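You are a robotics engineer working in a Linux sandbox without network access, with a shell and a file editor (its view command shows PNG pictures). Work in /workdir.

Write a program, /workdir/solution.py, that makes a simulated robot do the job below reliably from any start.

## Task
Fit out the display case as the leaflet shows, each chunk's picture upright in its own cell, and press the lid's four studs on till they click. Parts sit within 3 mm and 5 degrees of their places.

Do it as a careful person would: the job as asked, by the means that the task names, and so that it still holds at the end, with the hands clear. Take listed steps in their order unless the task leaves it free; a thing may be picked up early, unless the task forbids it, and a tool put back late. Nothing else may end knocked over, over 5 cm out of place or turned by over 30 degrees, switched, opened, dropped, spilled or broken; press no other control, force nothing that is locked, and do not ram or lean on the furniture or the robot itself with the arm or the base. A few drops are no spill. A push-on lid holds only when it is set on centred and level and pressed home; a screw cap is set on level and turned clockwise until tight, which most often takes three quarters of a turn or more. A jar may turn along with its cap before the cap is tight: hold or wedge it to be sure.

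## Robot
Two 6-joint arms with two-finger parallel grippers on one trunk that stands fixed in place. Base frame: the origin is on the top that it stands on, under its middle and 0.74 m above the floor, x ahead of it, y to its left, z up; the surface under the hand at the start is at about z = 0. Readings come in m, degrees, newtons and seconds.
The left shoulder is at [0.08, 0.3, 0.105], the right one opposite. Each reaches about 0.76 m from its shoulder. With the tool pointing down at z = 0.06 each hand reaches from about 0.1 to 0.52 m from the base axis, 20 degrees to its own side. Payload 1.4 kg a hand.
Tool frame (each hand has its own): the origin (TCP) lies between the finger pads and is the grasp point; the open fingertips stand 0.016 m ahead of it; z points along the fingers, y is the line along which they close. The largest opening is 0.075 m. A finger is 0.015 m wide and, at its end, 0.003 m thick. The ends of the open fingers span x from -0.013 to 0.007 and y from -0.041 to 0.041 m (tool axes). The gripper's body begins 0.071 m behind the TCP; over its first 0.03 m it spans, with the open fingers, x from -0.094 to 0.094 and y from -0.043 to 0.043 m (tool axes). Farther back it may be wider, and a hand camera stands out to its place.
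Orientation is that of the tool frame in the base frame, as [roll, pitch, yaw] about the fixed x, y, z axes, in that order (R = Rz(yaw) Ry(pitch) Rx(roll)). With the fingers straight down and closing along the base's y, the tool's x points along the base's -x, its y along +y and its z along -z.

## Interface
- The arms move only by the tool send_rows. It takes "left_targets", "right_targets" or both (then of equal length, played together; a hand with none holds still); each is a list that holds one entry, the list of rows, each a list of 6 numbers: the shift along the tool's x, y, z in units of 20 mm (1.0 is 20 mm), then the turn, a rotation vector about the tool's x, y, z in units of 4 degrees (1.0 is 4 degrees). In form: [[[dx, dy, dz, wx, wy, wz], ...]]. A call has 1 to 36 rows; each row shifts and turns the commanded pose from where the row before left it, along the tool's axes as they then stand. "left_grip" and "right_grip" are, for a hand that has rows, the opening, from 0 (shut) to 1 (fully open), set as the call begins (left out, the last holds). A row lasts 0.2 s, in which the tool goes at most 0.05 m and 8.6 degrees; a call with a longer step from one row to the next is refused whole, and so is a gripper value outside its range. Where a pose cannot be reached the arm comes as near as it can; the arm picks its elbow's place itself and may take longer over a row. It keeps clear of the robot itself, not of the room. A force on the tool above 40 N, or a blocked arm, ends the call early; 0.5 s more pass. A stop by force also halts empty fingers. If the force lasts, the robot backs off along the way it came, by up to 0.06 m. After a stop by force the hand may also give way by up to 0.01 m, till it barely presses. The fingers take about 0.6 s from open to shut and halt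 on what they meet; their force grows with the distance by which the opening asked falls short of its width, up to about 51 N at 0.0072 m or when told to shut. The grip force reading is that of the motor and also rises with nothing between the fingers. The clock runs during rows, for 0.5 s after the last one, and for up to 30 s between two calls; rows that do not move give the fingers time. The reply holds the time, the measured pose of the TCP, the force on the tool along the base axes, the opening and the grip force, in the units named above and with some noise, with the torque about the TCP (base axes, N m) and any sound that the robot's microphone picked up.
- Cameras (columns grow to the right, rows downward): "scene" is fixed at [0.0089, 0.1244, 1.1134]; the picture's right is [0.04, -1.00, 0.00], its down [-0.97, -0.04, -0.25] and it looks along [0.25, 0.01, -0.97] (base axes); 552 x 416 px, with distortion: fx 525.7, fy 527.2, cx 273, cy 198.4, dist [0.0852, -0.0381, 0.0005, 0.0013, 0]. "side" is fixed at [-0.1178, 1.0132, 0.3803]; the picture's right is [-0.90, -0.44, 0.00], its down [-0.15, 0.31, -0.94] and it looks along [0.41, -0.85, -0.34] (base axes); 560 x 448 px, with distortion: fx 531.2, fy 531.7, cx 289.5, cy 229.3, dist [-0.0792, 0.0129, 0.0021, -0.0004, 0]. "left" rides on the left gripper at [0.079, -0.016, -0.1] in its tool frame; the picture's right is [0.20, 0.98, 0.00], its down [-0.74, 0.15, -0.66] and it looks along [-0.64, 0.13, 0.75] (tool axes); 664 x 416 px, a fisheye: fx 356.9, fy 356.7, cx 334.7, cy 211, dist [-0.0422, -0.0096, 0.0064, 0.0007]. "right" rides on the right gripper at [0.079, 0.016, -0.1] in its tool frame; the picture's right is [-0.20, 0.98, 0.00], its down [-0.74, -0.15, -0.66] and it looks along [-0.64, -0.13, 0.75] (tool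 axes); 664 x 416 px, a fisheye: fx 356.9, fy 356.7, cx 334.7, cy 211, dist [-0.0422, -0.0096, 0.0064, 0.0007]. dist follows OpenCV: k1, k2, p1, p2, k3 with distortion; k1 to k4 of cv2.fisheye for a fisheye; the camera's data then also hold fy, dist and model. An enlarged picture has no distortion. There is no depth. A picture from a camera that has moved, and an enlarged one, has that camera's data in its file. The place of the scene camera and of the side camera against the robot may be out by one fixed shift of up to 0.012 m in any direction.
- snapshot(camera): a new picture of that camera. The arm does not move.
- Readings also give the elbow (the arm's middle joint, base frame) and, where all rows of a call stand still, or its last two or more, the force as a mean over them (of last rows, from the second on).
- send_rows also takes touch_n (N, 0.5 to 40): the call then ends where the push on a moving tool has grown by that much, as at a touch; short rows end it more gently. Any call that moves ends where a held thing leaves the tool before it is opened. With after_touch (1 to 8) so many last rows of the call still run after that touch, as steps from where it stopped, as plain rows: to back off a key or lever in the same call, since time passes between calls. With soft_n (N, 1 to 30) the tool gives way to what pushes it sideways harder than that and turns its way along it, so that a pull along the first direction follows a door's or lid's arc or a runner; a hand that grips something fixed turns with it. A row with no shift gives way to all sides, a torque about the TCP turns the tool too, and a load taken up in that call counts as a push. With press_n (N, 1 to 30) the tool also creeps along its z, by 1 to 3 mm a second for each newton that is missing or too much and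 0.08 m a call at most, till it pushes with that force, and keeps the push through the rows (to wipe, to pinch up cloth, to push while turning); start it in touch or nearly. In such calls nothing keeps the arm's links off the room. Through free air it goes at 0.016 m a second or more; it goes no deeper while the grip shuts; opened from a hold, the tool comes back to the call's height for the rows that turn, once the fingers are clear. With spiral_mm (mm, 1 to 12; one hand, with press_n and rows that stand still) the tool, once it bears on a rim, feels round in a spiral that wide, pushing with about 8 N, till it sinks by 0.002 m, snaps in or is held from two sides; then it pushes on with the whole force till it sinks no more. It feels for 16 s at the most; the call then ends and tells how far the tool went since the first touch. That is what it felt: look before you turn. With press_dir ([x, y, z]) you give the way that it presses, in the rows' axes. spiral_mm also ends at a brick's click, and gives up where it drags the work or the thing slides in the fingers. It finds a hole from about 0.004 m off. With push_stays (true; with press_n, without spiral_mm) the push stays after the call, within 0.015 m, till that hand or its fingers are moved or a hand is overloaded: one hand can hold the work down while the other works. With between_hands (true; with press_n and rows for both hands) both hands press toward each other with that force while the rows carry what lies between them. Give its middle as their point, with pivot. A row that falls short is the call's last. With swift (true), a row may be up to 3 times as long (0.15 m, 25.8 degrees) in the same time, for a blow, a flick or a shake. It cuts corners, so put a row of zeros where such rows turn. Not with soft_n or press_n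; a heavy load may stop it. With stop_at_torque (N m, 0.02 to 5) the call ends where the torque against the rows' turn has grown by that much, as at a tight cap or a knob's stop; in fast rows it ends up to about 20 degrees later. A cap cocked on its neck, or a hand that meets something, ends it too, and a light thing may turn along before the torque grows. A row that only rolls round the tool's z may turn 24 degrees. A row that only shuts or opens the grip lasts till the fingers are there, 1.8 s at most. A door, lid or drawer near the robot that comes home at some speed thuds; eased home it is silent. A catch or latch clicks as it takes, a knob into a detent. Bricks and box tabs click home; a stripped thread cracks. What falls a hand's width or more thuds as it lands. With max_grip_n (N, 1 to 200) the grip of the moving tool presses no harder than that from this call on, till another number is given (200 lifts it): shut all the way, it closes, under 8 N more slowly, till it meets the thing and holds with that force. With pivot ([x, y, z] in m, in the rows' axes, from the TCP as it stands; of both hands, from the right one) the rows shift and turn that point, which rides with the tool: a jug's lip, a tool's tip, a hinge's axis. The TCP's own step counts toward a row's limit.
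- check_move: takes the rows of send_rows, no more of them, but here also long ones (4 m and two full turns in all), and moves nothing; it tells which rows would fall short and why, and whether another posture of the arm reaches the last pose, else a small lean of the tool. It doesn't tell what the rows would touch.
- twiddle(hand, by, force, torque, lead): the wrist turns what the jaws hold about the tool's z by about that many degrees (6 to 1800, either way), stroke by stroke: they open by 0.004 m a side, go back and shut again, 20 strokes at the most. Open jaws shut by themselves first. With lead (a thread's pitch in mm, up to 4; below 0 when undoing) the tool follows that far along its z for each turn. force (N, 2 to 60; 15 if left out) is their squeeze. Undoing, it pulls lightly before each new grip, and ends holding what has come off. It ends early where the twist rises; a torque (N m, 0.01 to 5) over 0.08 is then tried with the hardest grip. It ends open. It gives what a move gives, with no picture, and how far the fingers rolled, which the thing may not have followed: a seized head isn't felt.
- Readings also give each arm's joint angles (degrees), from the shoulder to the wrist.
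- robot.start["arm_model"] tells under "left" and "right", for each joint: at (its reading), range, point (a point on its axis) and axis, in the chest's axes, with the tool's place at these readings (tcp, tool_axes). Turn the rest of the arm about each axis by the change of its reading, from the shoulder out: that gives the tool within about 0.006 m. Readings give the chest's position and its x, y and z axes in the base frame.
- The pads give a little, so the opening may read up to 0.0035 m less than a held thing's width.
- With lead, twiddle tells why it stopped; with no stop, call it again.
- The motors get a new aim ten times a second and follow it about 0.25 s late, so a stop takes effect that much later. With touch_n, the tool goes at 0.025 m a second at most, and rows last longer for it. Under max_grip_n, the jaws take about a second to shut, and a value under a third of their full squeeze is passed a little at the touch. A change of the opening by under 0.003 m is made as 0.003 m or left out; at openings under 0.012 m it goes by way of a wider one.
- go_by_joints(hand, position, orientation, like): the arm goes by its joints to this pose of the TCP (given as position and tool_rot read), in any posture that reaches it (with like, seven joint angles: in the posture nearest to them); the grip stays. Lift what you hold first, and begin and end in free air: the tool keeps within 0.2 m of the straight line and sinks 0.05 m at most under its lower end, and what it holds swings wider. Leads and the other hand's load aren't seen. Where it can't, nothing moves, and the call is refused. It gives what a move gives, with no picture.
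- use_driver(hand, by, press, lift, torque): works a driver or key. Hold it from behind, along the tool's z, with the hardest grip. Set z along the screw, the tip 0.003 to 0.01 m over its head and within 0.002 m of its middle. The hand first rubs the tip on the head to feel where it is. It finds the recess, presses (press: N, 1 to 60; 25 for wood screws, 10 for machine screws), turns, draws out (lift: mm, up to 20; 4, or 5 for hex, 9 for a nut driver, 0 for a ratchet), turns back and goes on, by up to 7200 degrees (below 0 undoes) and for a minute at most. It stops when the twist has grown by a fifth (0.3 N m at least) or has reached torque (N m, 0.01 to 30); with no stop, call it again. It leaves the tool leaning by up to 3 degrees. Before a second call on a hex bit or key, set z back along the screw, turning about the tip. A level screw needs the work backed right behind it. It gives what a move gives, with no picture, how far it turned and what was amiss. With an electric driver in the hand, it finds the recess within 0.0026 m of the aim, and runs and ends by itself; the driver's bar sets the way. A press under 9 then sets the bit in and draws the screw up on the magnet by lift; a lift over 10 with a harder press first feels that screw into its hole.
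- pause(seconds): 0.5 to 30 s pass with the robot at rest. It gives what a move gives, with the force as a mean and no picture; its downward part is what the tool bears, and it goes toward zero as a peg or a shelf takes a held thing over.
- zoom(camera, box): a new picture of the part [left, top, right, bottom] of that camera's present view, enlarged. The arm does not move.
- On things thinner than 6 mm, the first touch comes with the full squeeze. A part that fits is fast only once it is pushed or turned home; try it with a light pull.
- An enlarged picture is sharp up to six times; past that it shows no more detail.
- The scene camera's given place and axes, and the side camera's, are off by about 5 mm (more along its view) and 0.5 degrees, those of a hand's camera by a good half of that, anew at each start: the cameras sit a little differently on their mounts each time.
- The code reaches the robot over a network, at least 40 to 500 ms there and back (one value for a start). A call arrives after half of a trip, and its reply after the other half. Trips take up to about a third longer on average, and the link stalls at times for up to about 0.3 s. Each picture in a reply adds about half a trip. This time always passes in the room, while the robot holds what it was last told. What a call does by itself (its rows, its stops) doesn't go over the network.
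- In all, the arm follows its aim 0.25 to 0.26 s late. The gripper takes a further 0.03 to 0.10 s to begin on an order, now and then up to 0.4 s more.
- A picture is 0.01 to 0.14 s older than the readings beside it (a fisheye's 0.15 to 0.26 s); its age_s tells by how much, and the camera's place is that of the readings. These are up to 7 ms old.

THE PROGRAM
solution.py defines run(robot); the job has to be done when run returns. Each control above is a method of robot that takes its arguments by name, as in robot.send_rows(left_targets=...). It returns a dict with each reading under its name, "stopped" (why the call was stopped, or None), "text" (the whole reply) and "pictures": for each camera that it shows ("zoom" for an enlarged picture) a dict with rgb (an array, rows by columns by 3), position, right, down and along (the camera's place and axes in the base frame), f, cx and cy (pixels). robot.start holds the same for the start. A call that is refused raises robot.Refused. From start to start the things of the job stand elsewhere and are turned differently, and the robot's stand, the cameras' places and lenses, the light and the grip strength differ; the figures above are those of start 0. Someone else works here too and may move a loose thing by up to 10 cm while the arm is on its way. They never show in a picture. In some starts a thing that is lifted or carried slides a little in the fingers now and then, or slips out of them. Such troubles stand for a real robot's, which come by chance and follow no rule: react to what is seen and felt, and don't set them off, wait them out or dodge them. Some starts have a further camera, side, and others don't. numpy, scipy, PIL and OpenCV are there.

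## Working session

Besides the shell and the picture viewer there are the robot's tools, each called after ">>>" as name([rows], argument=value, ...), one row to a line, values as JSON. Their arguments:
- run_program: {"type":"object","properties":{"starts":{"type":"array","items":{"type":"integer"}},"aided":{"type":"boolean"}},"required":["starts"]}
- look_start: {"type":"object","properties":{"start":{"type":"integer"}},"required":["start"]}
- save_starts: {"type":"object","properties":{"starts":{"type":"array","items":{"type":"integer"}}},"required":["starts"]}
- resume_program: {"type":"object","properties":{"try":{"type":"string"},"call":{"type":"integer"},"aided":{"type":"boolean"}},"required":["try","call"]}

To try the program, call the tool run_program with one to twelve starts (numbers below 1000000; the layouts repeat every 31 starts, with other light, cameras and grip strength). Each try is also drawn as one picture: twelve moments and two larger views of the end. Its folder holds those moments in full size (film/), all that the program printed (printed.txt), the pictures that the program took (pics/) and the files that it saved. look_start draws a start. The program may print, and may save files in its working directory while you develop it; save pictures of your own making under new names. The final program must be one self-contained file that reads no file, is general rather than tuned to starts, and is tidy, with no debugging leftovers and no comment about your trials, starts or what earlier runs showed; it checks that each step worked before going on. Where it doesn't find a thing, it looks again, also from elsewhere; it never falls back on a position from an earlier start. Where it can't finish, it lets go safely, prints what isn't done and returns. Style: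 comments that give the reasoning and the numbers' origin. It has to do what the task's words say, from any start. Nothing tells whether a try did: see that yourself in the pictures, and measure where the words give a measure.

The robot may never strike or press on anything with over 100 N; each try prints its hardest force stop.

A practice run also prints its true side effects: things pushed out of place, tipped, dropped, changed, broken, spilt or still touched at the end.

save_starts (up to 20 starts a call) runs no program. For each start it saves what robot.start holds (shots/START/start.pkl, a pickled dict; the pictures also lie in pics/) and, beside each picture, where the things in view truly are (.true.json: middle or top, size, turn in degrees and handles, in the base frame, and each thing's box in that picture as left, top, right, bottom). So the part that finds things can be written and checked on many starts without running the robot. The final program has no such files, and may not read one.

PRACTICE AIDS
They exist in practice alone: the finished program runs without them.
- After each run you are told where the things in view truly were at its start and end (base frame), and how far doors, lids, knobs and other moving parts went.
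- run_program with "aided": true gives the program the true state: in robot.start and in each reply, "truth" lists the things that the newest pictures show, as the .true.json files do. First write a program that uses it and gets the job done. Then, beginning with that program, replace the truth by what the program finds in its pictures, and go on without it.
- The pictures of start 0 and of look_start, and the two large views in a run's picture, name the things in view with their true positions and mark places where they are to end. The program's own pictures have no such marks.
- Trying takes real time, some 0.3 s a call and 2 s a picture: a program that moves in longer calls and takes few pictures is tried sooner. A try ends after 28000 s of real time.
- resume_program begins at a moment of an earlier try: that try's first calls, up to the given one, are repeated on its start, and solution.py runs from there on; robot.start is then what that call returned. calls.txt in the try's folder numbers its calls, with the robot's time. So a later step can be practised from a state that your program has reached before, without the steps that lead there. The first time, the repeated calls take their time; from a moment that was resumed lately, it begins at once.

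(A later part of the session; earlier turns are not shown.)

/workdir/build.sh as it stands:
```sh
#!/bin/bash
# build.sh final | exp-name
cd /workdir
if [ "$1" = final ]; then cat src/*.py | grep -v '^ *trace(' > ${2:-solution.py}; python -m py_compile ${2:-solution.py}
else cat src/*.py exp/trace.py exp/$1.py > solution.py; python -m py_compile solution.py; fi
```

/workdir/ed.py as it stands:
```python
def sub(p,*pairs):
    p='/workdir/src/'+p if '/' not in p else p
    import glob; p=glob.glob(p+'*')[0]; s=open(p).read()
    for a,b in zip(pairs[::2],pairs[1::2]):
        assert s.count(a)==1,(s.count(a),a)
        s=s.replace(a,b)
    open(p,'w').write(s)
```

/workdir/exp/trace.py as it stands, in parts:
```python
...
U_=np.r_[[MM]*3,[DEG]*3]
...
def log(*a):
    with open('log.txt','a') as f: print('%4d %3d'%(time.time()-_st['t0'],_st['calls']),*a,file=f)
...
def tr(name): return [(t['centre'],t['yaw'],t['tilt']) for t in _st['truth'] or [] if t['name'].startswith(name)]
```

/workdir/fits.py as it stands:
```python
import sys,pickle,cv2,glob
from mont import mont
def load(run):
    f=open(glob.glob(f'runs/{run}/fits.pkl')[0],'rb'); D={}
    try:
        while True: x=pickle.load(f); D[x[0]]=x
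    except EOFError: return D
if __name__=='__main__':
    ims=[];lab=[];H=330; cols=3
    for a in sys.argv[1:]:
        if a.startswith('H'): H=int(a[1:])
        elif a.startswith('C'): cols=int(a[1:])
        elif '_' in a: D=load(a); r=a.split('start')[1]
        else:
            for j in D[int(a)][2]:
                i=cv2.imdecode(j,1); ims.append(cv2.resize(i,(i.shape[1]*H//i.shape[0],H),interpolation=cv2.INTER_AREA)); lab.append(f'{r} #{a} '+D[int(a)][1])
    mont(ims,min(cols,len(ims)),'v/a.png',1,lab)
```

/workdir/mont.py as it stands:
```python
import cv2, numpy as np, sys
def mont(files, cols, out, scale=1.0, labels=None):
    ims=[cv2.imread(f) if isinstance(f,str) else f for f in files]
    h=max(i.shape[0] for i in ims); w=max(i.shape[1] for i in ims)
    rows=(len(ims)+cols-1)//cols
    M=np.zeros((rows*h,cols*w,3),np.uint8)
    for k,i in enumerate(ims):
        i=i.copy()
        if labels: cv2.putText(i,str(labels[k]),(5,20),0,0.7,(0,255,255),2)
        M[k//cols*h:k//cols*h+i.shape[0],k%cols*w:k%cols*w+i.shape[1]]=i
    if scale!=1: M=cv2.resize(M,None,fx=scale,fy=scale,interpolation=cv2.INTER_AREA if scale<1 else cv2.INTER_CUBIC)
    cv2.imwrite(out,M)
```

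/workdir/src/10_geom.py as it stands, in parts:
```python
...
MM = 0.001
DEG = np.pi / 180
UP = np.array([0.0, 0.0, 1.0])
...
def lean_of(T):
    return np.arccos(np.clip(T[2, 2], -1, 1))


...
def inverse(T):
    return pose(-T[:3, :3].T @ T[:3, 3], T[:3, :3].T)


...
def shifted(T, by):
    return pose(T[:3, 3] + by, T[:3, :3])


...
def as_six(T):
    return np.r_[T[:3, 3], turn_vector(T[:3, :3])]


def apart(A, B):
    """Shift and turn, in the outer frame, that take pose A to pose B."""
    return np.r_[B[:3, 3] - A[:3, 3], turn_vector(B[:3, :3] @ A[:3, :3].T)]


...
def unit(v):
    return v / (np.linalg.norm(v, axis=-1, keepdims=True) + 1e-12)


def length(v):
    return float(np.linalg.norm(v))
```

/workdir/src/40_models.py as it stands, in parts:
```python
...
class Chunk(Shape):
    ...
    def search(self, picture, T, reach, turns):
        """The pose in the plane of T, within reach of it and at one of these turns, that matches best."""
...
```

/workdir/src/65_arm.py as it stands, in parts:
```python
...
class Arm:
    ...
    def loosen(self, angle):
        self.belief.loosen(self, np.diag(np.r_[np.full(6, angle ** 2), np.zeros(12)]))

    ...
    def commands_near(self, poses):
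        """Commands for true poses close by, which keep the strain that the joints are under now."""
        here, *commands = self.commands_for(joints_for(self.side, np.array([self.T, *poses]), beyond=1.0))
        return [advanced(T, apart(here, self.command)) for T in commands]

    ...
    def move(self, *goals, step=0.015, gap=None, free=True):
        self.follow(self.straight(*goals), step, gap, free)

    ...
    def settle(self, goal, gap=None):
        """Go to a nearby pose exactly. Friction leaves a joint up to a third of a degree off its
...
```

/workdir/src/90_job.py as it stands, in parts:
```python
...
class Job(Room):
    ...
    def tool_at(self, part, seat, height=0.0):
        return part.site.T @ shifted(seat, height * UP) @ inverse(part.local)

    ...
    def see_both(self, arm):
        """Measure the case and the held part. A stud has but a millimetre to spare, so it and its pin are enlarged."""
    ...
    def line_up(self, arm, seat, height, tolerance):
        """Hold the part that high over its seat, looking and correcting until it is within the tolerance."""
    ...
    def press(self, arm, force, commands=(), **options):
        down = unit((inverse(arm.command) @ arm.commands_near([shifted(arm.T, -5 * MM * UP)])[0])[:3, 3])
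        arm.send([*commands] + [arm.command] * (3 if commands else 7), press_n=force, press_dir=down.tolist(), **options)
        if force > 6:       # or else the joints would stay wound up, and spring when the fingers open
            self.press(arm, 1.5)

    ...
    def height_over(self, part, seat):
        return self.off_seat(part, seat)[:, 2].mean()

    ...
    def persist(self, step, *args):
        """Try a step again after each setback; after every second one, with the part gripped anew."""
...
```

View /workdir/v/a.png

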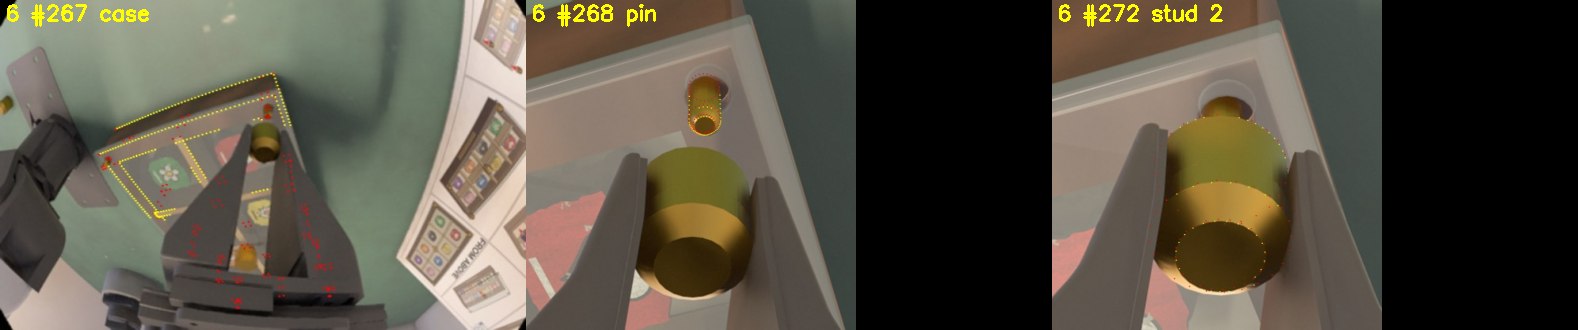

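```bash
cd /workdir && python - <<'E'
import glob,re
for f in sorted(glob.glob('runs/02[78]_*/log.txt')):
    out=[]
    for l in open(f):
        m=re.search(r' (touch|sought) \[(.*)\]',l)
        if m:
            z=float(m.group(2).split()[2])
            if m.group(1)=='touch': out.append('%.1f'%z); t=z
            elif z!=t: out[-1]+='>%.1f'%z
        elif 'snap' in l or 'heard: click' in l: out.append('*')
    print(f[5:-8],' '.join(out))
import pickle
f=open('runs/028_start6/meas.pkl','rb')
try:
    while True:
        d=pickle.load(f)
        if d['name']=='stud 2' and 262<d['n']<330: print(d['n'],[(t['name'][:5],t['centre'],t['yaw'],t['tilt']) for t in d['truth'] if t['name'][:4] in('disp','pres','clea')])
except EOFError: pass
E
```

```text
027_start17 3.0 * 3.9 * 4.2 * 2.4
027_start18 3.3 * 2.6
027_start20 13.2>13.3 13.2>13.4 13.3>13.2 12.7>13.0 12.7>12.8 12.6>12.6 12.2>12.1 12.0>12.1 12.4>12.3 13.3>13.3 13.0>12.9 13.2>12.8 12.6>12.5 12.6>12.8 12.9>12.7 12.9>13.3 13.3>13.1 13.4>13.3 12.9>12.8 13.2>12.8 13.2>13.0 12.2>12.1 12.1>12.1 11.9>11.9 12.8>11.9 12.1>12.1 12.2>12.0 12.7>12.2 12.4>12.7 12.8>12.9 12.6>12.4 12.0>12.3 12.2>12.1 12.3>12.4 12.5>12.8 12.9>12.8 12.5>12.5 12.4>12.0 12.2>11.9 11.8>11.4 11.9>11.8 11.9>11.8
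027_start21 3.9
027_start23 3.0
027_start24 3.4 * 2.3 * 2.5
027_start25 3.3
027_start26 3.3
027_start27 2.9
027_start28 3.2
027_start29 1.8
027_start30 4.4
028_start0 3.6 * 1.9 * 2.9 * 5.8>1.3 *
028_start10 9.9>5.0 * 3.1 * 3.7 * 2.9 *
028_start12 3.2 * 2.6 * 6.0>3.9 * 3.8 *
028_start13 8.8>4.1 4.0 * 3.5 * 5.8>1.5 * 3.7 *
028_start14 3.9 * 1.9 * 2.7 * 3.7 *
028_start15 3.8 * 2.9 * 3.3 * 3.8 *
028_start2 
028_start22 8.8>8.8 3.6 * 8.3>3.9 * 3.2 * 6.3>3.7 *
028_start25 2.8 * 2.8 * 3.4 * 2.2 *
028_start6 3.7 * 7.2>6.4 6.8>6.6 6.4>6.3 6.0>6.2 5.7>6.0 6.3>5.8 13.9>13.9 14.1>13.8 14.0
028_start7 3.4 * 8.8>8.8 3.4 * 5.0 * 3.5 *
028_start9 2.7 * 2.7 * 7.1>7.2 5.1 * 3.5 *
263 [('displ', [0.238, 0.17, 0.024], -79.0, 0), ('clear', [0.239, 0.171, 0.048], -79.0, 0), ('press', [0.007, 0.364, 0.008], -113.0, 0), ('press', [0.328, 0.045, 0.048], -169.0, 0)]
266 [('displ', [0.238, 0.17, 0.024], -79.0, 0), ('clear', [0.239, 0.171, 0.048], -79.0, 0), ('press', [0.007, 0.364, 0.008], -113.0, 0), ('press', [0.328, 0.045, 0.048], -169.0, 0)]
269 [('displ', [0.238, 0.17, 0.024], -79.0, 0), ('clear', [0.239, 0.171, 0.048], -79.0, 0), ('press', [0.007, 0.364, 0.008], -113.0, 0), ('press', [0.328, 0.045, 0.048], -169.0, 0)]
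272 [('displ', [0.238, 0.17, 0.024], -79.0, 0), ('clear', [0.239, 0.171, 0.048], -79.0, 0), ('press', [0.007, 0.364, 0.008], -113.0, 0), ('press', [0.328, 0.045, 0.048], -169.0, 0)]
275 [('displ', [0.239, 0.17, 0.024], -79.0, 0), ('clear', [0.239, 0.171, 0.048], -79.0, 0), ('press', [0.007, 0.364, 0.008], -113.0, 0), ('press', [0.328, 0.045, 0.048], -169.0, 0)]
278 [('displ', [0.239, 0.17, 0.024], -79.0, 0), ('clear', [0.239, 0.171, 0.048], -79.0, 0), ('press', [0.007, 0.364, 0.008], -113.0, 0), ('press', [0.328, 0.045, 0.048], -169.0, 0)]
281 [('displ', [0.239, 0.17, 0.024], -79.0, 0), ('clear', [0.239, 0.171, 0.048], -79.0, 0), ('press', [0.007, 0.364, 0.008], -113.0, 0), ('press', [0.328, 0.045, 0.048], -169.0, 0)]
284 [('displ', [0.239, 0.17, 0.024], -79.0, 0), ('clear', [0.239, 0.171, 0.048], -79.0, 0), ('press', [0.007, 0.364, 0.008], -113.0, 0), ('press', [0.328, 0.046, 0.048], -169.0, 0)]
287 [('displ', [0.239, 0.17, 0.024], -79.0, 0), ('clear', [0.239, 0.171, 0.048], -79.0, 0), ('press', [0.007, 0.364, 0.008], -113.0, 0), ('press', [0.328, 0.046, 0.048], -169.0, 0)]
290 [('displ', [0.239, 0.17, 0.024], -79.0, 0), ('clear', [0.239, 0.171, 0.048], -79.0, 0), ('press', [0.007, 0.364, 0.008], -113.0, 0), ('press', [0.328, 0.046, 0.048], -169.0, 0)]
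293 [('displ', [0.239, 0.17, 0.024], -79.0, 0), ('clear', [0.239, 0.171, 0.048], -79.0, 0), ('press', [0.007, 0.364, 0.008], -113.0, 0), ('press', [0.328, 0.046, 0.048], -169.0, 0)]
296 [('displ', [0.239, 0.17, 0.024], -79.0, 0), ('clear', [0.239, 0.171, 0.048], -79.0, 0), ('press', [0.007, 0.364, 0.008], -113.0, 0), ('press', [0.328, 0.046, 0.048], -169.0, 0)]
299 [('displ', [0.239, 0.17, 0.024], -79.0, 0), ('clear', [0.239, 0.171, 0.048], -79.0, 0), ('press', [0.007, 0.364, 0.008], -113.0, 0), ('press', [0.328, 0.046, 0.048], -169.0, 0)]
302 [('displ', [0.239, 0.17, 0.024], -79.0, 0), ('clear', [0.239, 0.171, 0.048], -79.0, 0), ('press', [0.007, 0.364, 0.008], -113.0, 0), ('press', [0.328, 0.046, 0.048], -169.0, 0)]
305 [('displ', [0.239, 0.17, 0.024], -79.0, 0), ('clear', [0.24, 0.172, 0.048], -79.0, 0), ('press', [0.007, 0.364, 0.008], -113.0, 0), ('press', [0.328, 0.046, 0.048], -169.0, 0)]
308 [('displ', [0.239, 0.17, 0.024], -79.0, 0), ('clear', [0.24, 0.172, 0.048], -79.0, 0), ('press', [0.007, 0.364, 0.008], -113.0, 0), ('press', [0.328, 0.046, 0.048], -169.0, 0)]
311 [('displ', [0.239, 0.17, 0.024], -79.0, 0), ('clear', [0.24, 0.172, 0.048], -79.0, 0), ('press', [0.007, 0.364, 0.008], -113.0, 0), ('press', [0.328, 0.046, 0.048], -169.0, 0)]
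314 [('displ', [0.239, 0.171, 0.024], -79.0, 0), ('clear', [0.24, 0.172, 0.048], -79.0, 0), ('press', [0.007, 0.364, 0.008], -113.0, 0), ('press', [0.328, 0.046, 0.048], -169.0, 0)]
317 [('displ', [0.239, 0.171, 0.024], -79.0, 0), ('clear', [0.24, 0.172, 0.048], -79.0, 0), ('press', [0.007, 0.364, 0.008], -113.0, 0), ('press', [0.328, 0.046, 0.048], -169.0, 0)]
320 [('displ', [0.239, 0.171, 0.024], -79.0, 0), ('clear', [0.24, 0.172, 0.048], -79.0, 0), ('press', [0.007, 0.364, 0.008], -113.0, 0), ('press', [0.328, 0.046, 0.048], -169.0, 0)]
323 [('displ', [0.239, 0.171, 0.024], -79.0, 0), ('clear', [0.24, 0.172, 0.048], -79.0, 0), ('press', [0.007, 0.364, 0.008], -113.0, 0), ('press', [0.329, 0.046, 0.048], -169.0, 0)]
326 [('displ', [0.239, 0.171, 0.024], -79.0, 0), ('clear', [0.24, 0.172, 0.048], -79.0, 0), ('press', [0.007, 0.364, 0.008], -113.0, 0), ('press', [0.329, 0.046, 0.048], -169.0, 0)]
328 [('displ', [0.239, 0.171, 0.024], -79.0, 0), ('clear', [0.24, 0.172, 0.048], -79.0, 0), ('press', [0.007, 0.364, 0.008], -113.0, 0), ('press', [0.329, 0.046, 0.048], -169.0, 0)]
```

```bash
cd /workdir && n=$(grep -n "plan stud 1" runs/027_start20/log.txt | head -1 | cut -d: -f1); sed -n "$((n-22)),$((n+36))p" runs/027_start20/log.txt | grep -v "in hand" | cut -c1-190
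```

```text
1251 390   fit#260 case left 1 share 0.80 n 431 d [ 0.21  0.17 -0.    0.13  0.01  0.01] sd [0.21 0.11 0.21 0.17 0.13 0.08]
1251 390   fit#261 lid left 1 share 0.72 n 109 d [ 0.06  0.06 -0.11  0.22 -0.03 -0.05] sd [0.41 0.2  0.16 0.25 0.14 0.1 ]
1251 390 line up [-0.48 -0.04 17.26  0.24  0.2   0.07] 0.5773160908835451
1253 391   send l 4 {} [171.4  38.3  74.3] F [0.63, -1.01, -2.25] gap 0.0209 
1265 392   send l 36 {} [171.7  37.4  66.5] F [0.4, 0.2, -1.4] gap 0.0205 
1265 392 shallow [ 0.4   0.12  6.09  0.22  0.12 -0.03]
1274 393   send l 21 {'press_n': 4} [172.   37.7  65.2] F [-0.49, 0.44, 2.78] gap 0.0205 
1276 394   fit#262 case left 1 share 0.78 n 420 d [ 0.16  0.36 -0.53  0.2  -0.02 -0.01] sd [0.2  0.11 0.18 0.16 0.13 0.08]
1276 394   fit#263 lid left 1 share 0.70 n 111 d [ 0.91  0.15 -0.84  0.22  2.73 -0.03] sd [0.4  0.2  0.16 0.24 0.13 0.1 ]
1276 394 after wiggle [ 1.1   0.84  4.65  0.37  1.81 -0.03]
1280 395   send l 7 {'press_n': 12} [172.2  37.9  64.8] F [0.36, -0.24, 8.65] gap 0.0205 
1284 396   send l 7 {'press_n': 1.5} [172.1  37.6  65.3] F [-0.5, 1.04, 1.09] gap 0.0205 
1285 397   send l 5 {'left_grip': 0.53} [172.5  37.9  64.8] F [-0.64, 0.87, 0.3] gap 0.0395 
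1287 398   send l 7 {} [172.5  39.8 108.1] F [0.02, -0.05, -1.04] gap 0.0395 
1288 399   fit#264 case left 1 share 0.79 n 449 d [ 0.19 -0.88  0.34  0.03  0.02  0.11] sd [0.26 0.13 0.29 0.19 0.13 0.1 ]
1288 399   fit#265 lid left 1 share 0.76 n 152 d [-3.99  3.37 -3.98  0.01 -0.18 -0.6 ] sd [0.46 0.24 0.26 0.4  0.12 0.11]
1288 399 surprise 5.547158444069386
1288 399 surprise 4.8616604192176505
1288 399 surprise 3.7766256261698525
1288 399 LEFT lid [ 0.2  1.7  3.4  0.   1.2 -0.4] max 6.5 TRUE [-19.1   0.7  18.5] yaw 0 tilt 2
1288 399 plan stud 1 at [ 0.46  0.39 -0.  ] taking 0.02 direct 0.02 left tilt 0 None
1293 400   send l 32 {'left_grip': 0.43} [447.4 394.5 102.1] F [-0.16, -0.07, -0.28] gap 0.0315 
1294 401   fit#266 stud 1 left 1 share 0.44 n 29 d [-2.69 -2.17  0.7  -0.15  0.22  6.2 ] sd [ 0.61  0.74  2.41  0.54  0.46 11.49]
1294 401   fit#267 stud 1 left 1 share 0.88 n 58 d [ -3.85  -1.33 -15.8    0.49   2.38   3.44] sd [0.55 0.54 2.   0.83 0.69 8.2 ]
1296 402   send l 8 {} [446.2 388.7  37.9] F [-0.1, 0.03, 0.52] gap 0.0315 
1297 403   fit#268 stud 1 left 1 share 0.86 n 60 d [ 1.8  -0.45 -3.17  0.07  0.27  9.08] sd [0.31 0.45 0.86 0.51 0.43 5.46]
1298 404   fit#269 stud 1 left 1 share 0.98 n 91 d [ 0.01 -0.01  0.42  0.19  0.12  1.01] sd [0.17 0.19 0.41 0.33 0.29 3.12]
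1299 405   send l 6 {} [449.9 386.6  16.5] F [-0.33, 0.02, 0.33] gap 0.0315 
1300 406   send l 4 {} [449.6 386.6  14.3] F [0.08, -0.04, 0.46] gap 0.0315 
1300 406 at grasp [-0.76  0.71  1.02 -0.13  0.05 -0.1 ]
1302 407   send l 5 {'left_grip': 0.0} [449.6 387.3  14.4] F [0.02, 0.28, 1.2] gap 0.0148 
1306 408   send l 11 {} [450.3 387.3  98. ] F [0.24, 0.02, -1.0] gap 0.0148 
1316 409   send l 28 {} [ 92.9 159.9 105.1] F [0.22, -0.56, -0.14] gap 0.0148 
1317 410   fit#270 case left 1 share 0.60 n 254 d [-4.59  1.82  4.39  0.38  1.05  0.09] sd [0.42 0.28 0.57 0.23 0.26 0.14]
1317 410   fit#271 case left 1 share 0.60 n 256 d [-4.66  1.95  4.79  0.39  1.24  0.04] sd [0.47 0.3  0.65 0.28 0.34 0.16]
1319 411   fit#272 pin left 1 share 0.14 n 7 d [ 2.44  1.61 -0.85  0.08 -0.27 -0.  ] sd [0.57 0.52 1.32 0.4  0.43 0.4 ]
1319 411   fit#273 stud 1 left 1 share 0.95 n 31 d [ 0.12  0.3  -0.14 -0.05 -1.19 -0.19] sd [0.65 0.73 0.95 0.72 0.7  3.83]
1322 412   send l 5 {} [ 90.3 157.9  85.6] F [0.41, -0.31, 0.42] gap 0.0148 
1323 413   fit#274 case left 1 share 0.56 n 203 d [-0.46  0.44  0.93  0.23  0.37  0.08] sd [0.4  0.29 0.54 0.22 0.26 0.15]
1323 413   fit#275 case left 1 share 0.40 n 173 d [19.05  0.04 -0.6   0.27 -0.32  0.26] sd [0.63 0.48 1.14 0.35 0.57 0.22]
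1325 414   fit#276 pin left 1 share 0.13 n 6 d [ 2.36  1.7  -0.97  0.06 -0.27 -0.01] sd [0.58 0.53 1.15 0.39 0.43 0.39]
1325 414   fit#277 stud 1 left 1 share 0.97 n 34 d [-0.83  0.49 -0.52  0.61  0.55  0.74] sd [0.4  0.43 0.87 0.55 0.53 3.42]
1332 415   send l 14 {} [ 90.7 157.2  70.6] F [-0.9, -0.9, 3.8] gap 0.0148 
1333 416   fit#278 case left 1 share 0.49 n 146 d [-0.16 -0.04  0.05  0.21  0.14  0.22] sd [0.38 0.35 0.7  0.22 0.31 0.16]
1333 416   fit#279 case left 1 share 0.40 n 147 d [19.06 -0.48 -1.4   0.16 -0.5   0.46] sd [0.62 0.59 1.34 0.38 0.6  0.23]
1334 416   fit#280 case left 1 share 0.39 n 140 d [16.   -6.69  0.32  0.02  0.06 -1.78] sd [0.39 0.33 0.63 0.21 0.25 0.17]
1334 416   fit#281 case left 1 share 0.17 n 50 d [ -6.59 -26.18  -0.24   0.02   0.09   3.38] sd [0.94 4.07 1.28 0.22 0.24 0.96]
1334 416   fit#282 case left 1 share 0.11 n 77 d [ 2.03 -5.13 -0.39  0.04 -0.08  2.81] sd [1.28 0.4  0.64 0.23 0.19 0.31]
1334 416   fit#283 case left 1 share 0.20 n 69 d [ 6.94  5.75 -0.08  0.02  0.02  2.2 ] sd [2.52 1.16 1.1  0.23 0.23 0.69]
1334 416   fit#284 case left 1 share 0.11 n 43 d [-12.33   9.22  -0.06   0.    -0.01  -1.46] sd [3.16 0.95 1.15 0.25 0.22 0.63]
1334 416   fit#285 case left 1 share 0.00 n 0 d [0. 0. 0. 0. 0. 0.] sd [ 7.15 15.08  1.35  0.26  0.26  3.  ]
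1339 417   fit#286 case scene 1 share 0.84 n 645 d [-0.6  -0.67 -0.26 -0.04 -0.    1.71] sd [0.38 0.49 1.5  0.19 0.16 0.28]
1340 417   fit#287 case scene 1 share 0.37 n 23 d [-4.05 -9.67  0.13  0.01 -0.01 -3.41] sd [1.62 1.82 1.82 0.19 0.16 0.91]
1340 417 SETBACK#5 the case was not where it had been @ install place click_on line_up see_both sight
1344 418   send l 7 {} [ 91.1 155.8 114.5] F [-0.02, 0.04, -0.7] gap 0.0148 
```

```bash
cd /workdir && n=$(grep -n "plan stud 1" runs/027_start20/log.txt | head -1 | cut -d: -f1); sed -n "$((n-62)),$((n-22))p" runs/027_start20/log.txt | grep -v "in hand" | cut -c1-150; python fits.py 027_start20 260 261 264 H400 C3
```

```text
1175 370 shallow [-1.8  -0.6   6.37  0.05  0.61 -0.22]
1185 371   send l 21 {'press_n': 4} [173.   33.8  65.5] F [-0.21, 0.92, 2.03] gap 0.0209 
1186 372   fit#248 case left 1 share 0.76 n 371 d [-0.4   1.62 -0.06  0.2  -0.04 -0.22] sd [0.19 0.12 0.21 0.2  0.18 0.09]
1186 372   fit#249 lid left 1 share 0.69 n 105 d [ 0.56  0.27 -0.78  0.33  2.43 -0.11] sd [0.36 0.21 0.21 0.29 0.19 0.13]
1186 372 after wiggle [-1.67  1.1   5.31  0.38  2.05 -0.19]
1189 373   send l 7 {} [178.5  32.4  80.4] F [0.16, -1.28, -2.2] gap 0.0209 
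1195 374   send l 15 {'press_n': 6} [178.1  33.8  65.6] F [-0.11, -0.68, 1.31] gap 0.0209 
1195 374 level [-0.31 -0.15 -5.75 -0.1   0.26  0.46]
1197 375   send l 4 {} [178.7  32.6  68.6] F [-0.5, 0.65, -3.21] gap 0.0209 
1201 376   send l 14 {} [171.6  32.5  72.3] F [0.3, 0.2, -3.3] gap 0.0209 
1202 377   fit#250 case left 1 share 0.75 n 375 d [ 0.47 -0.38  0.54  0.18 -0.02  0.17] sd [0.2  0.12 0.22 0.19 0.18 0.09]
1202 377   fit#251 lid left 1 share 0.53 n 81 d [-0.5  -0.15 -4.19 -0.55  2.24 -0.12] sd [0.38 0.21 0.24 0.28 0.21 0.15]
1202 377   fit#252 lid left 1 share 0.71 n 110 d [ 1.19  0.26 -6.4   0.55  2.53 -0.07] sd [0.39 0.21 0.19 0.28 0.17 0.11]
1202 377 line up [ 1.48 -1.29 11.65 -0.04  2.15 -0.44] 2.438901004061092
1205 378   send l 14 {} [172.6  35.3  77.5] F [0.2, 0.3, -3.5] gap 0.0209 
1207 379   fit#253 case left 1 share 0.77 n 398 d [ 0.38 -0.55  0.4   0.12 -0.01  0.08] sd [0.2  0.12 0.23 0.18 0.15 0.09]
1207 379   fit#254 lid left 1 share 0.72 n 109 d [ 0.15  0.12 -0.19  0.33 -0.09 -0.12] sd [0.36 0.2  0.17 0.27 0.15 0.1 ]
1207 379 line up [-0.27 -0.16 17.08  0.24  0.17  0.04] 0.32345206570369434
1208 380   send l 4 {} [173.   34.7  76.4] F [-0.4, -0.24, -2.14] gap 0.0209 
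1221 381   send l 36 {} [172.9  36.   66.5] F [0.2, -2.0, -1.6] gap 0.0209 
1221 381 shallow [-0.97  0.31  6.17  0.24  0.17 -0.04]
1230 382   send l 21 {'press_n': 4} [173.5  36.4  66. ] F [-0.02, -1.01, 3.8] gap 0.0209 
1231 383   fit#255 case left 1 share 0.77 n 383 d [-0.19  0.53  0.37  0.18 -0.01 -0.02] sd [0.19 0.11 0.2  0.18 0.16 0.09]
1232 383   fit#256 lid left 1 share 0.69 n 106 d [ 0.56  0.2  -0.62  0.29  2.43  0.01] sd [0.38 0.19 0.17 0.25 0.16 0.11]
1232 383 after wiggle [-1.23  1.6   5.17  0.33  1.91 -0.1 ]
1235 384   send l 7 {} [177.8  35.6  81.5] F [0.69, -1.95, -2.35] gap 0.0209 
1240 385   send l 15 {'press_n': 6} [177.3  36.   65.4] F [-0.12, -0.98, 0.28] gap 0.0209 
1240 385 level [ 0.33 -0.7  -6.4   0.    0.2  -0.11]
1242 386   send l 4 {} [178.5  35.1  68.5] F [-0.74, 0.54, -3.49] gap 0.0209 
1245 387   send l 14 {} [171.5  35.6  71.9] F [1.0, -1.7, -2.6] gap 0.0209 
1246 388   fit#257 case left 1 share 0.77 n 398 d [0.19 0.09 0.54 0.15 0.06 0.04] sd [0.2  0.11 0.21 0.17 0.15 0.08]
1247 388   fit#258 lid left 1 share 0.57 n 88 d [-0.42 -0.21 -4.92 -0.58  2.27 -0.03] sd [0.44 0.21 0.21 0.26 0.15 0.11]
1247 388   fit#259 lid left 1 share 0.69 n 109 d [ 1.35  0.24 -6.93  0.33  2.61  0.07] sd [0.45 0.21 0.17 0.26 0.15 0.1 ]
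1247 388 line up [ 1.22 -0.53 10.82 -0.14  2.45 -0.12] 2.2371748031776058
1250 389   send l 14 {} [171.4  38.3  77.7] F [0.3, 0.1, -2.3] gap 0.0209 
1251 390   fit#260 case left 1 share 0.80 n 431 d [ 0.21  0.17 -0.    0.13  0.01  0.01] sd [0.21 0.11 0.21 0.17 0.13 0.08]
```

View /workdir/v/a.png

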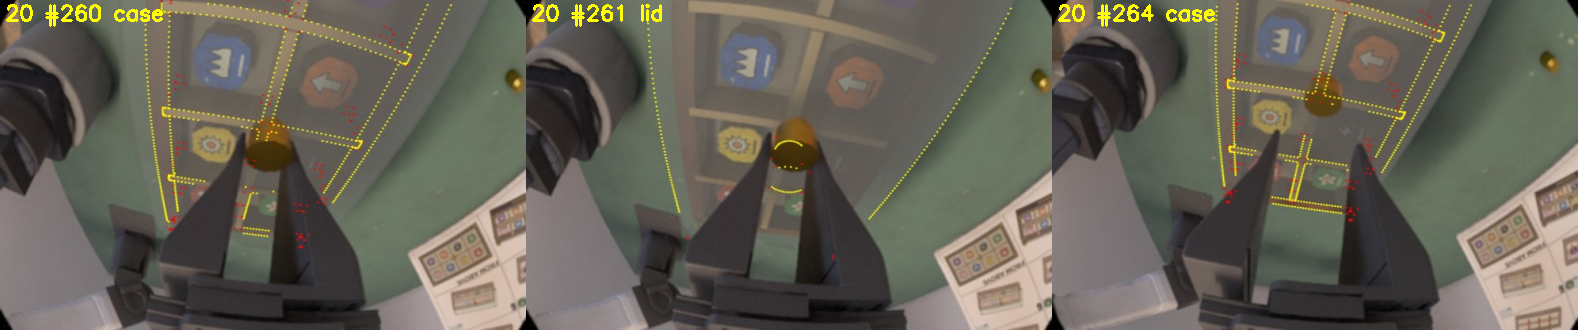

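```bash
cd /workdir && grep -n "lid\|SETBACK" runs/027_start20/log.txt | sed -n 1,34p | cut -c1-170; sed -n 1,216p src/30_shapes.py | sed -n '/^class Fit/,$p'
```

```text
17: 122  22   fit#15 lid scene 1 share 1.00 n 372 d [-1.78 -0.96 -6.96  0.3  -0.4   0.22] sd [0.66 0.45 1.47 0.25 0.16 0.12]
18: 122  22   fit#16 lid scene 1 share 0.19 n 45 d [ 2.18 -6.82  0.96  0.09 -0.   -1.58] sd [0.71 0.64 2.75 0.26 0.32 0.33]
314: 664 181 SETBACK#1 the pink chunk was not where it had been @ install place fetch take sight_part sight expect
540: 987 305 plan lid at [ 0.58 -0.37 -0.  ] taking 1.29 direct 1.94 right tilt 25 None
542: 992 307   fit#212 lid right 1 share 1.00 n 250 d [ 1.43  1.17 -5.46  1.07  0.29  0.09] sd [0.36 0.16 0.31 0.15 0.11 0.13]
545: 995 309   fit#213 lid right 1 share 0.97 n 239 d [-0.28  0.02 -1.98  0.6   0.48 -0.1 ] sd [0.27 0.1  0.17 0.12 0.09 0.1 ]
550:1002 312 SETBACK#2 the right arm was held up @ install place fetch take withdraw move follow
554:1012 319   fit#214 lid scene 1 share 0.65 n 141 d [-2.52  4.36 -3.68 -0.6   1.62 -0.38] sd [0.86 0.83 4.53 1.1  1.11 0.21]
555:1012 319   fit#215 lid scene 1 share 0.99 n 370 d [ 0.59  0.19 -3.06  0.18 -0.19  0.15] sd [0.5  0.33 1.06 0.19 0.12 0.11]
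556:1012 319   fit#216 lid scene 1 share 0.99 n 371 d [ 0.63  0.21 -2.99  0.17 -0.19  0.12] sd [0.49 0.32 1.06 0.19 0.12 0.11]
557:1012 319 FOUND lid ['upright'] [ 569.29 -366.12   11.49] z [0. 0. 1.] x [-0.45  0.89 -0.  ] TRUE []
558:1013 319 plan lid at [ 0.57 -0.37 -0.  ] taking 1.17 direct 1.59 right tilt 20 None
560:1017 321   fit#217 lid right 1 share 1.00 n 267 d [ 1.74 -1.28 -1.36  0.37  0.41  0.2 ] sd [0.22 0.23 0.29 0.14 0.1  0.13]
561:1017 321   fit#218 lid right 1 share 0.99 n 266 d [-0.11 -0.1  -0.18  0.22  0.38  0.07] sd [0.21 0.21 0.26 0.11 0.09 0.13]
562:1017 321   fit#219 lid right 1 share 0.99 n 266 d [-0.11 -0.1  -0.18  0.22  0.38  0.07] sd [0.21 0.21 0.26 0.11 0.09 0.13]
563:1017 321 FOUND lid ['upright'] [ 569.42 -365.82   11.46] z [0. 0. 1.] x [-0.45  0.89 -0.  ] TRUE []
565:1020 323   fit#220 lid right 1 share 0.98 n 259 d [ 0.25 -0.45  0.15  0.26  0.42  0.06] sd [0.16 0.14 0.17 0.13 0.08 0.11]
570:1026 326 SETBACK#3 the right arm was held up @ install place fetch take withdraw move follow
573:1033 332   fit#221 lid scene 1 share 0.66 n 143 d [-2.3   4.78 -2.84 -0.24  1.49 -0.29] sd [0.93 0.8  4.6  1.31 1.36 0.24]
574:1033 332   fit#222 lid scene 1 share 0.98 n 366 d [ 0.47  1.   -2.48  0.14 -0.16 -0.31] sd [0.48 0.32 1.04 0.18 0.12 0.11]
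575:1033 332   fit#223 lid scene 1 share 0.99 n 369 d [ 0.45  0.94 -2.55  0.15 -0.15 -0.31] sd [0.48 0.32 1.04 0.18 0.12 0.11]
576:1033 332 FOUND lid ['upright'] [ 567.05 -364.87   11.49] z [0. 0. 1.] x [-0.45  0.89 -0.  ] TRUE []
577:1033 332 plan lid at [ 0.57 -0.36 -0.  ] taking 1.58 direct 2.22 right tilt 25 None
579:1037 334   fit#224 lid right 1 share 1.00 n 269 d [ 0.53 -1.18 -0.05  0.19  0.41  0.04] sd [0.23 0.25 0.29 0.14 0.1  0.13]
580:1037 334   fit#225 lid right 1 share 1.00 n 269 d [-0.09 -0.08 -0.13  0.19  0.3   0.04] sd [0.22 0.23 0.25 0.11 0.09 0.14]
581:1037 334   fit#226 lid right 1 share 1.00 n 269 d [-0.09 -0.08 -0.13  0.19  0.3   0.05] sd [0.22 0.23 0.25 0.11 0.09 0.14]
582:1037 334 FOUND lid ['upright'] [ 567.17 -364.66   11.48] z [0. 0. 1.] x [-0.45  0.9  -0.  ] TRUE []
584:1040 336   fit#227 lid right 1 share 0.96 n 252 d [-0.42  0.17  0.34  0.2   0.27  0.03] sd [0.17 0.16 0.17 0.13 0.07 0.11]
593:1064 342   fit#229 lid right 1 share 0.61 n 67 d [ 0.72  0.01 -0.46 -0.69  0.75 -0.01] sd [0.36 0.32 0.2  0.38 0.19 0.16]
594:1064 342 in hand lid [   4.97    0.65   23.03 -142.82  -82.89   30.42]
597:1070 344   fit#231 lid right 1 share 0.72 n 66 d [ 0.04  0.08  0.04 -0.13  0.11 -0.03] sd [0.37 0.33 0.18 0.3  0.16 0.15]
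598:1070 344 in hand lid [   5.02    0.64   22.98 -142.87  -82.96   30.25]
602:1076 346   fit#233 lid right 1 share 0.68 n 65 d [-0.05  0.   -0.05 -0.06 -0.    0.04] sd [0.35 0.32 0.18 0.31 0.16 0.14]
603:1076 346 in hand lid [   5.02    0.61   23.03 -142.92  -82.96   30.23]
class Fit:
    """A shape's pose in a camera's frame, its covariance (own frame), what the picture alone
    tells (information, and pull away from the guess), and the share of edge points that were found."""

    def __init__(self, T, cov, information=None, pull=None, share=0.0, count=0):
        self.T, self.cov, self.information, self.pull = T, cov, information, pull
        self.share, self.count = share, count


def fit_edges(picture, shape, guess, cov, others=lambda T: (), rounds=4):
    """Move a shape from a guessed pose (with covariance) until its edges lie on the picture's edges.
    others(T) lists the (shape, pose) pairs around it."""
    prior, T, open_cov = np.linalg.inv(cov), guess, cov
    trials = np.random.default_rng(0).standard_normal((3000, 6))
    for stage in range(rounds):
        X, normal, step = shape.outline(picture, T, others(T))
        if len(X) < 8:
            return Fit(guess, cov)
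        uv = picture.project(carry(T, X))
        gradient = np.stack([((picture.project(carry(T, X + 1e-5 * e)) - uv) * normal).sum(1) / 1e-5 for e in np.eye(3)], 1)
        J = np.c_[gradient, np.cross(X, gradient)]
        width = np.sqrt(((J @ open_cov) * J).sum(1))
        offset, weight = find_steps(picture, uv, normal, step, int(np.clip(3 * width.max(), 5 if stage > 1 else 9, 70)))
        floor = np.maximum(0.6, shape.roughness * np.linalg.norm(gradient, axis=1))
        base = as_six(inverse(guess) @ T)
        x = np.zeros(6)
        if stage == 0 and np.median(width) > 1.5:
            x = search_edges(J, offset, weight, trials @ np.linalg.cholesky(cov).T, width, prior)
        for blur in (6, 4, 3, 2, 1.5, 1.2, 1, 1)[min(2 * stage, 4):]:
            sigma = (floor * blur)[:, None]
            miss = offset - (J @ x)[:, None]
            p = weight * np.exp(-0.5 * (miss / sigma) ** 2)
            sure = p.sum(1) / (p.sum(1) + 0.12)
            target = (p * offset).sum(1) / (p.sum(1) + 1e-12)
            Jw = J * (sure / sigma[:, 0] ** 2)[:, None] * min(0.5, 30 / len(J))     # neighbours share their errors
            information = Jw.T @ J
            x = np.linalg.solve(information + prior, Jw.T @ target - prior @ base)
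        T = T @ nudge(x)
        open_cov = np.linalg.inv(information + prior)
    found = np.minimum((weight * (np.abs(miss) < 2 * sigma)).sum(1) / 0.25, 1)
    return Fit(T, open_cov, information, (information + prior) @ as_six(inverse(guess) @ T),
               found.mean(), found.sum())


def search_edges(J, offset, weight, trials, width, prior):
    """Coarse to fine, the change of pose among many trials that brings most edge points near a step."""
    some = slice(None, None, max(1, len(J) // 200))
    J, offset, weight, width = J[some], offset[some], weight[some], width[some]
    grid, rows = np.arange(-80, 81), np.arange(len(J))
    best = np.zeros((1, 6))
    for scale in (1.3, 0.45, 0.18, 0.07):
        sigma = np.maximum(1.2, 0.25 * scale * width)[:, None, None]
        table = (weight[..., None] * np.exp(-0.5 * ((offset[..., None] - grid) / sigma) ** 2)).max(1)
        x = np.vstack([best, best[np.arange(len(trials)) % len(best)] + scale * trials])
        score = table[rows, np.clip(np.rint(x @ J.T).astype(int), -80, 80) + 80].mean(1)
        best = x[np.argsort(0.002 * ((x @ prior) * x).sum(1) - score)[:20]]
    return best[0]
```

```bash
cd /workdir && sed -n '548,552p;568,570p' runs/027_start20/log.txt | cut -c1-330; sed -n '604,660p' runs/027_start20/log.txt | grep -v "case " | cut -c1-150
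```

```text
 999 311   send r 5 {'right_grip': 0.0} [ 576.4 -366.5   21.5] F [0.39, -0.32, 0.79] gap 0.0213 
1002 312   send r 10 {} [ 559.7 -355.    82.5] F [-0.1, -0.7, -0.1] gap 0.0 stopped in row 7 (right hand): the held thing left the tool; the commanded pose is now the measured one stopped in row 7 (right hand): the held thing left the tool; the commanded pose is now the measured one
1002 312 SETBACK#2 the right arm was held up @ install place fetch take withdraw move follow
1003 313   send r 7 {} [ 555.1 -350.9  125.4] F [0.69, 0.27, -0.11] gap 0.0 
1005 314   send l 8 {} [303.4 346.1 166.6] F [0.31, -0.25, -0.27] gap 0.0391 
1024 325   send r 5 {'right_grip': 0.0} [ 565.1 -362.1   20.9] F [2.01, 0.18, 1.44] gap 0.0213 
1026 326   send r 10 {} [ 554.8 -361.7   80.5] F [0.6, -0.1, -1.4] gap 0.0 stopped in row 6 (right hand): the held thing left the tool; the commanded pose is now the measured one stopped in row 6 (right hand): the held thing left the tool; the commanded pose is now the measured one
1026 326 SETBACK#3 the right arm was held up @ install place fetch take withdraw move follow
1076 346 line up [ 0.04 -0.43 17.76 -0.09  0.05 -0.04] 0.5402402004259926
1077 347   send r 4 {} [171.2  23.4  75.4] F [0.28, 0.74, -2.17] gap 0.0213 
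1089 348   send r 36 {} [172.2  22.7  67.7] F [-0.9, -1.5, -2.1] gap 0.0213 
1089 348 shallow [ 0.41  0.36  6.23  0.03  0.06 -0.16]
1101 349   send r 21 {'press_n': 4} [170.6  23.3  62.1] F [0.32, 0.25, 2.27] gap 0.0213 
1103 350   fit#235 lid right 1 share 0.60 n 66 d [-0.67 -0.28  0.69  0.08 -0.31  0.05] sd [0.21 0.26 0.17 0.27 0.13 0.13]
1103 350 in hand lid [   4.29    0.27   22.6  -142.92  -82.91   30.45]
1103 350 after wiggle [-0.66 -0.75  1.19 -0.09  0.29 -0.  ]
1110 351   send r 7 {'press_n': 12} [170.9  23.2  61.4] F [1.76, 1.65, 9.05] gap 0.0213 
1115 352   send r 7 {'press_n': 1.5} [171.1  23.2  61.8] F [-0.26, -0.92, 0.12] gap 0.0213 
1120 353   send r 5 {'right_grip': 0.53} [171.1  23.3  62.1] F [0.0, -0.3, 0.02] gap 0.0403 
1121 354   send r 7 {} [176.3  21.1 103.3] F [-0.37, 0.08, -0.81] gap 0.0403 
1123 355   fit#237 lid right 1 share 0.59 n 95 d [-0.55  0.11 -5.51 -0.32  0.44  0.37] sd [0.31 0.4  0.23 0.27 0.15 0.18]
1123 355   fit#238 lid right 1 share 0.84 n 138 d [-3.46 -5.28 -6.51  1.82 -1.23  2.85] sd [0.23 0.32 0.25 0.17 0.12 0.21]
1123 355 surprise 6.036468284457675
1123 355 surprise 5.492786546677727
1123 355 surprise 4.523617894683692
1123 355 surprise 3.821376542910545
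1123 355 LEFT lid [-5.5 -7.2  0.6  0.7  0.1  2.1] max 12.9 TRUE [-0.1 -1.  12.5] yaw 0 tilt 0
1123 355 SETBACK#4 the lid does not sit in its place @ install place
1123 355 plan lid at [0.16 0.03 0.04] taking 0.00 direct 0.00 left tilt 1 None
1128 356   send r 28 {} [ 305.1 -341.   163.4] F [0.32, 0.06, 1.1] gap 0.0403 
1131 357   send l 19 {'left_grip': 0.53} [165.1  31.  106.1] F [-0.57, 1.5, -0.42] gap 0.0391 
1132 358   fit#240 lid left 1 share 0.48 n 58 d [ 5.58 10.93  1.32  0.24 -0.29 -1.99] sd [0.8  0.21 1.09 0.6  0.6  0.2 ]
1133 358   fit#241 lid left 1 share 0.64 n 80 d [15.78  8.6  -5.62  0.81 -0.25 -2.  ] sd [0.77 0.14 1.29 0.92 0.98 0.3 ]
1133 358 surprise 4.0833752826762915
1133 358 surprise 3.9906255505659103
1133 358 surprise 3.6718324166178733
1134 359   send l 6 {} [175.2  18.9  81.9] F [-0.56, 0.68, -0.12] gap 0.0391 
1135 360   fit#243 lid left 1 share 0.66 n 75 d [-1.05  0.38 -1.6   0.31 -0.05 -0.16] sd [0.31 0.17 0.55 0.32 0.39 0.25]
1139 361   send l 7 {} [176.3  20.3  60. ] F [0.44, -1.88, 10.44] gap 0.0391 
1142 362   send l 4 {} [176.4  20.6  59.5] F [0.95, -3.43, 16.88] gap 0.0391 
1142 362 at grasp [ 0.16 -0.12 -2.12  0.06 -0.11  0.22]
1148 363   send l 5 {'left_grip': 0.0} [175.2  20.6  59.3] F [-0.32, -3.03, 15.08] gap 0.0209 
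1151 364   send l 7 {} [175.9  18.8  97. ] F [0.28, -0.24, -3.65] gap 0.0209 
1153 365   send l 4 {} [176.2  27.9 107.7] F [0.17, -0.77, -3.01] gap 0.0209 
1155 366   fit#245 lid left 1 share 0.77 n 99 d [ 3.45  0.16  2.98 -1.17  1.25  0.76] sd [0.37 0.25 0.19 0.35 0.17 0.12]
1155 366 in hand lid [  -3.66    0.22   21.39   -1.17 -178.54   -0.89]
1159 367   send l 16 {} [173.7  32.7  78.3] F [0.3, 0.4, -1.9] gap 0.0209 
1160 368   fit#247 lid left 1 share 0.69 n 99 d [ 0.53  0.06 -0.3   0.21 -0.26 -0.28] sd [0.4  0.24 0.24 0.35 0.22 0.15]
1160 368 in hand lid [  -4.04    0.26   21.56   -0.86 -178.75   -0.75]
1160 368 line up [ 0.14 -0.05 18.51 -0.04 -0.16 -0.23] 0.6474558620856857
1162 369   send l 4 {} [173.4  33.2  74.7] F [-0.37, 0.19, -1.82] gap 0.0209 
1175 370   send l 36 {} [173.   33.9  66.2] F [1.1, -0.2, -2.0] gap 0.0209 
1175 370 shallow [-1.8  -0.6   6.37  0.05  0.61 -0.22]
1185 371   send l 21 {'press_n': 4} [173.   33.8  65.5] F [-0.21, 0.92, 2.03] gap 0.0209 
1186 372   fit#249 lid left 1 share 0.69 n 105 d [ 0.56  0.27 -0.78  0.33  2.43 -0.11] sd [0.36 0.21 0.21 0.29 0.19 0.13]
1186 372 in hand lid [  -4.31    0.42   22.05   -0.72 -176.81   -0.51]
1186 372 after wiggle [-1.67  1.1   5.31  0.38  2.05 -0.19]
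1189 373   send l 7 {} [178.5  32.4  80.4] F [0.16, -1.28, -2.2] gap 0.0209 
```

```bash
cd /workdir && cat > /tmp/p.py <<'E'
from ed import sub
sub('90','''        if length(apart(T, thing.T)[:3]) > 0.025 or lean_of(inverse(T) @ thing.T) > 25 * DEG:''','''        change = apart(T, thing.T)
        if length(change[:3]) > 0.025 or length(change[3:]) > 25 * DEG:''')
E
PYTHONPATH=. python /tmp/p.py; cat > exp/e11.py <<'E'
import traceback
def run(robot):
    job=Job(robot)
    try:
        job.persist(job.survey); job.persist(job.find_front)
        stud=job.studs[1]; arm=job.persist(job.fetch,stud); seat=job.persist(job.bring,arm)
        rng=np.random.default_rng(1); k=0
        for off in (2,3,4):
          for rep in range(2):
            for method in ('s3','s6','w4','w6'):
                arm.move(job.tool_at(stud, seat, 0.028)); job.see_both(arm)
                job.line_up(arm, seat, 0.013, 0.5*MM)
                way=(inverse(stud.site.T)@arm.T)[:3,0]*[1,1,0]; way=unit(way)*off*MM*(1 if rep else -1)
                arm.settle(job.tool_at(stud, shifted(seat,way), 0.012))
                job.press(arm,3); h0=job.height_over(stud,seat); t0=time.time(); o0=as_six(inverse(seat)@inverse(stud.site.T)@stud.T)/U_
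                if h0>5*MM:
                    if method[0]=='s': job.press(arm,8,spiral_mm=int(method[1]))
                    else:
                        n=np.arange(1,34); r=int(method[1])*MM*np.minimum((n+8)/36,(33-n)/4).clip(0,1)
                        job.press(arm,3,arm.commands_near([shifted(arm.T,[a*np.cos(b),a*np.sin(b),0]) for a,b in zip(r,n*1.0)]))
                log('RESULT',method,off*(1 if rep else -1),'%.1f > %.1f'%(h0/MM,job.height_over(stud,seat)/MM),'%ds'%(time.time()-t0),o0[:2],as_six(inverse(seat)@inverse(stud.site.T)@stud.T)/U_,tr('disp'))
                job.case.loosen([MM, MM, 0], [0, 0, 0.3 * DEG])
                if arm.clicks: return
                arm.move(shifted(arm.T,0.014*UP))
    except Exception: log(traceback.format_exc())
E
./build.sh e11
```

```text
(no output)
```

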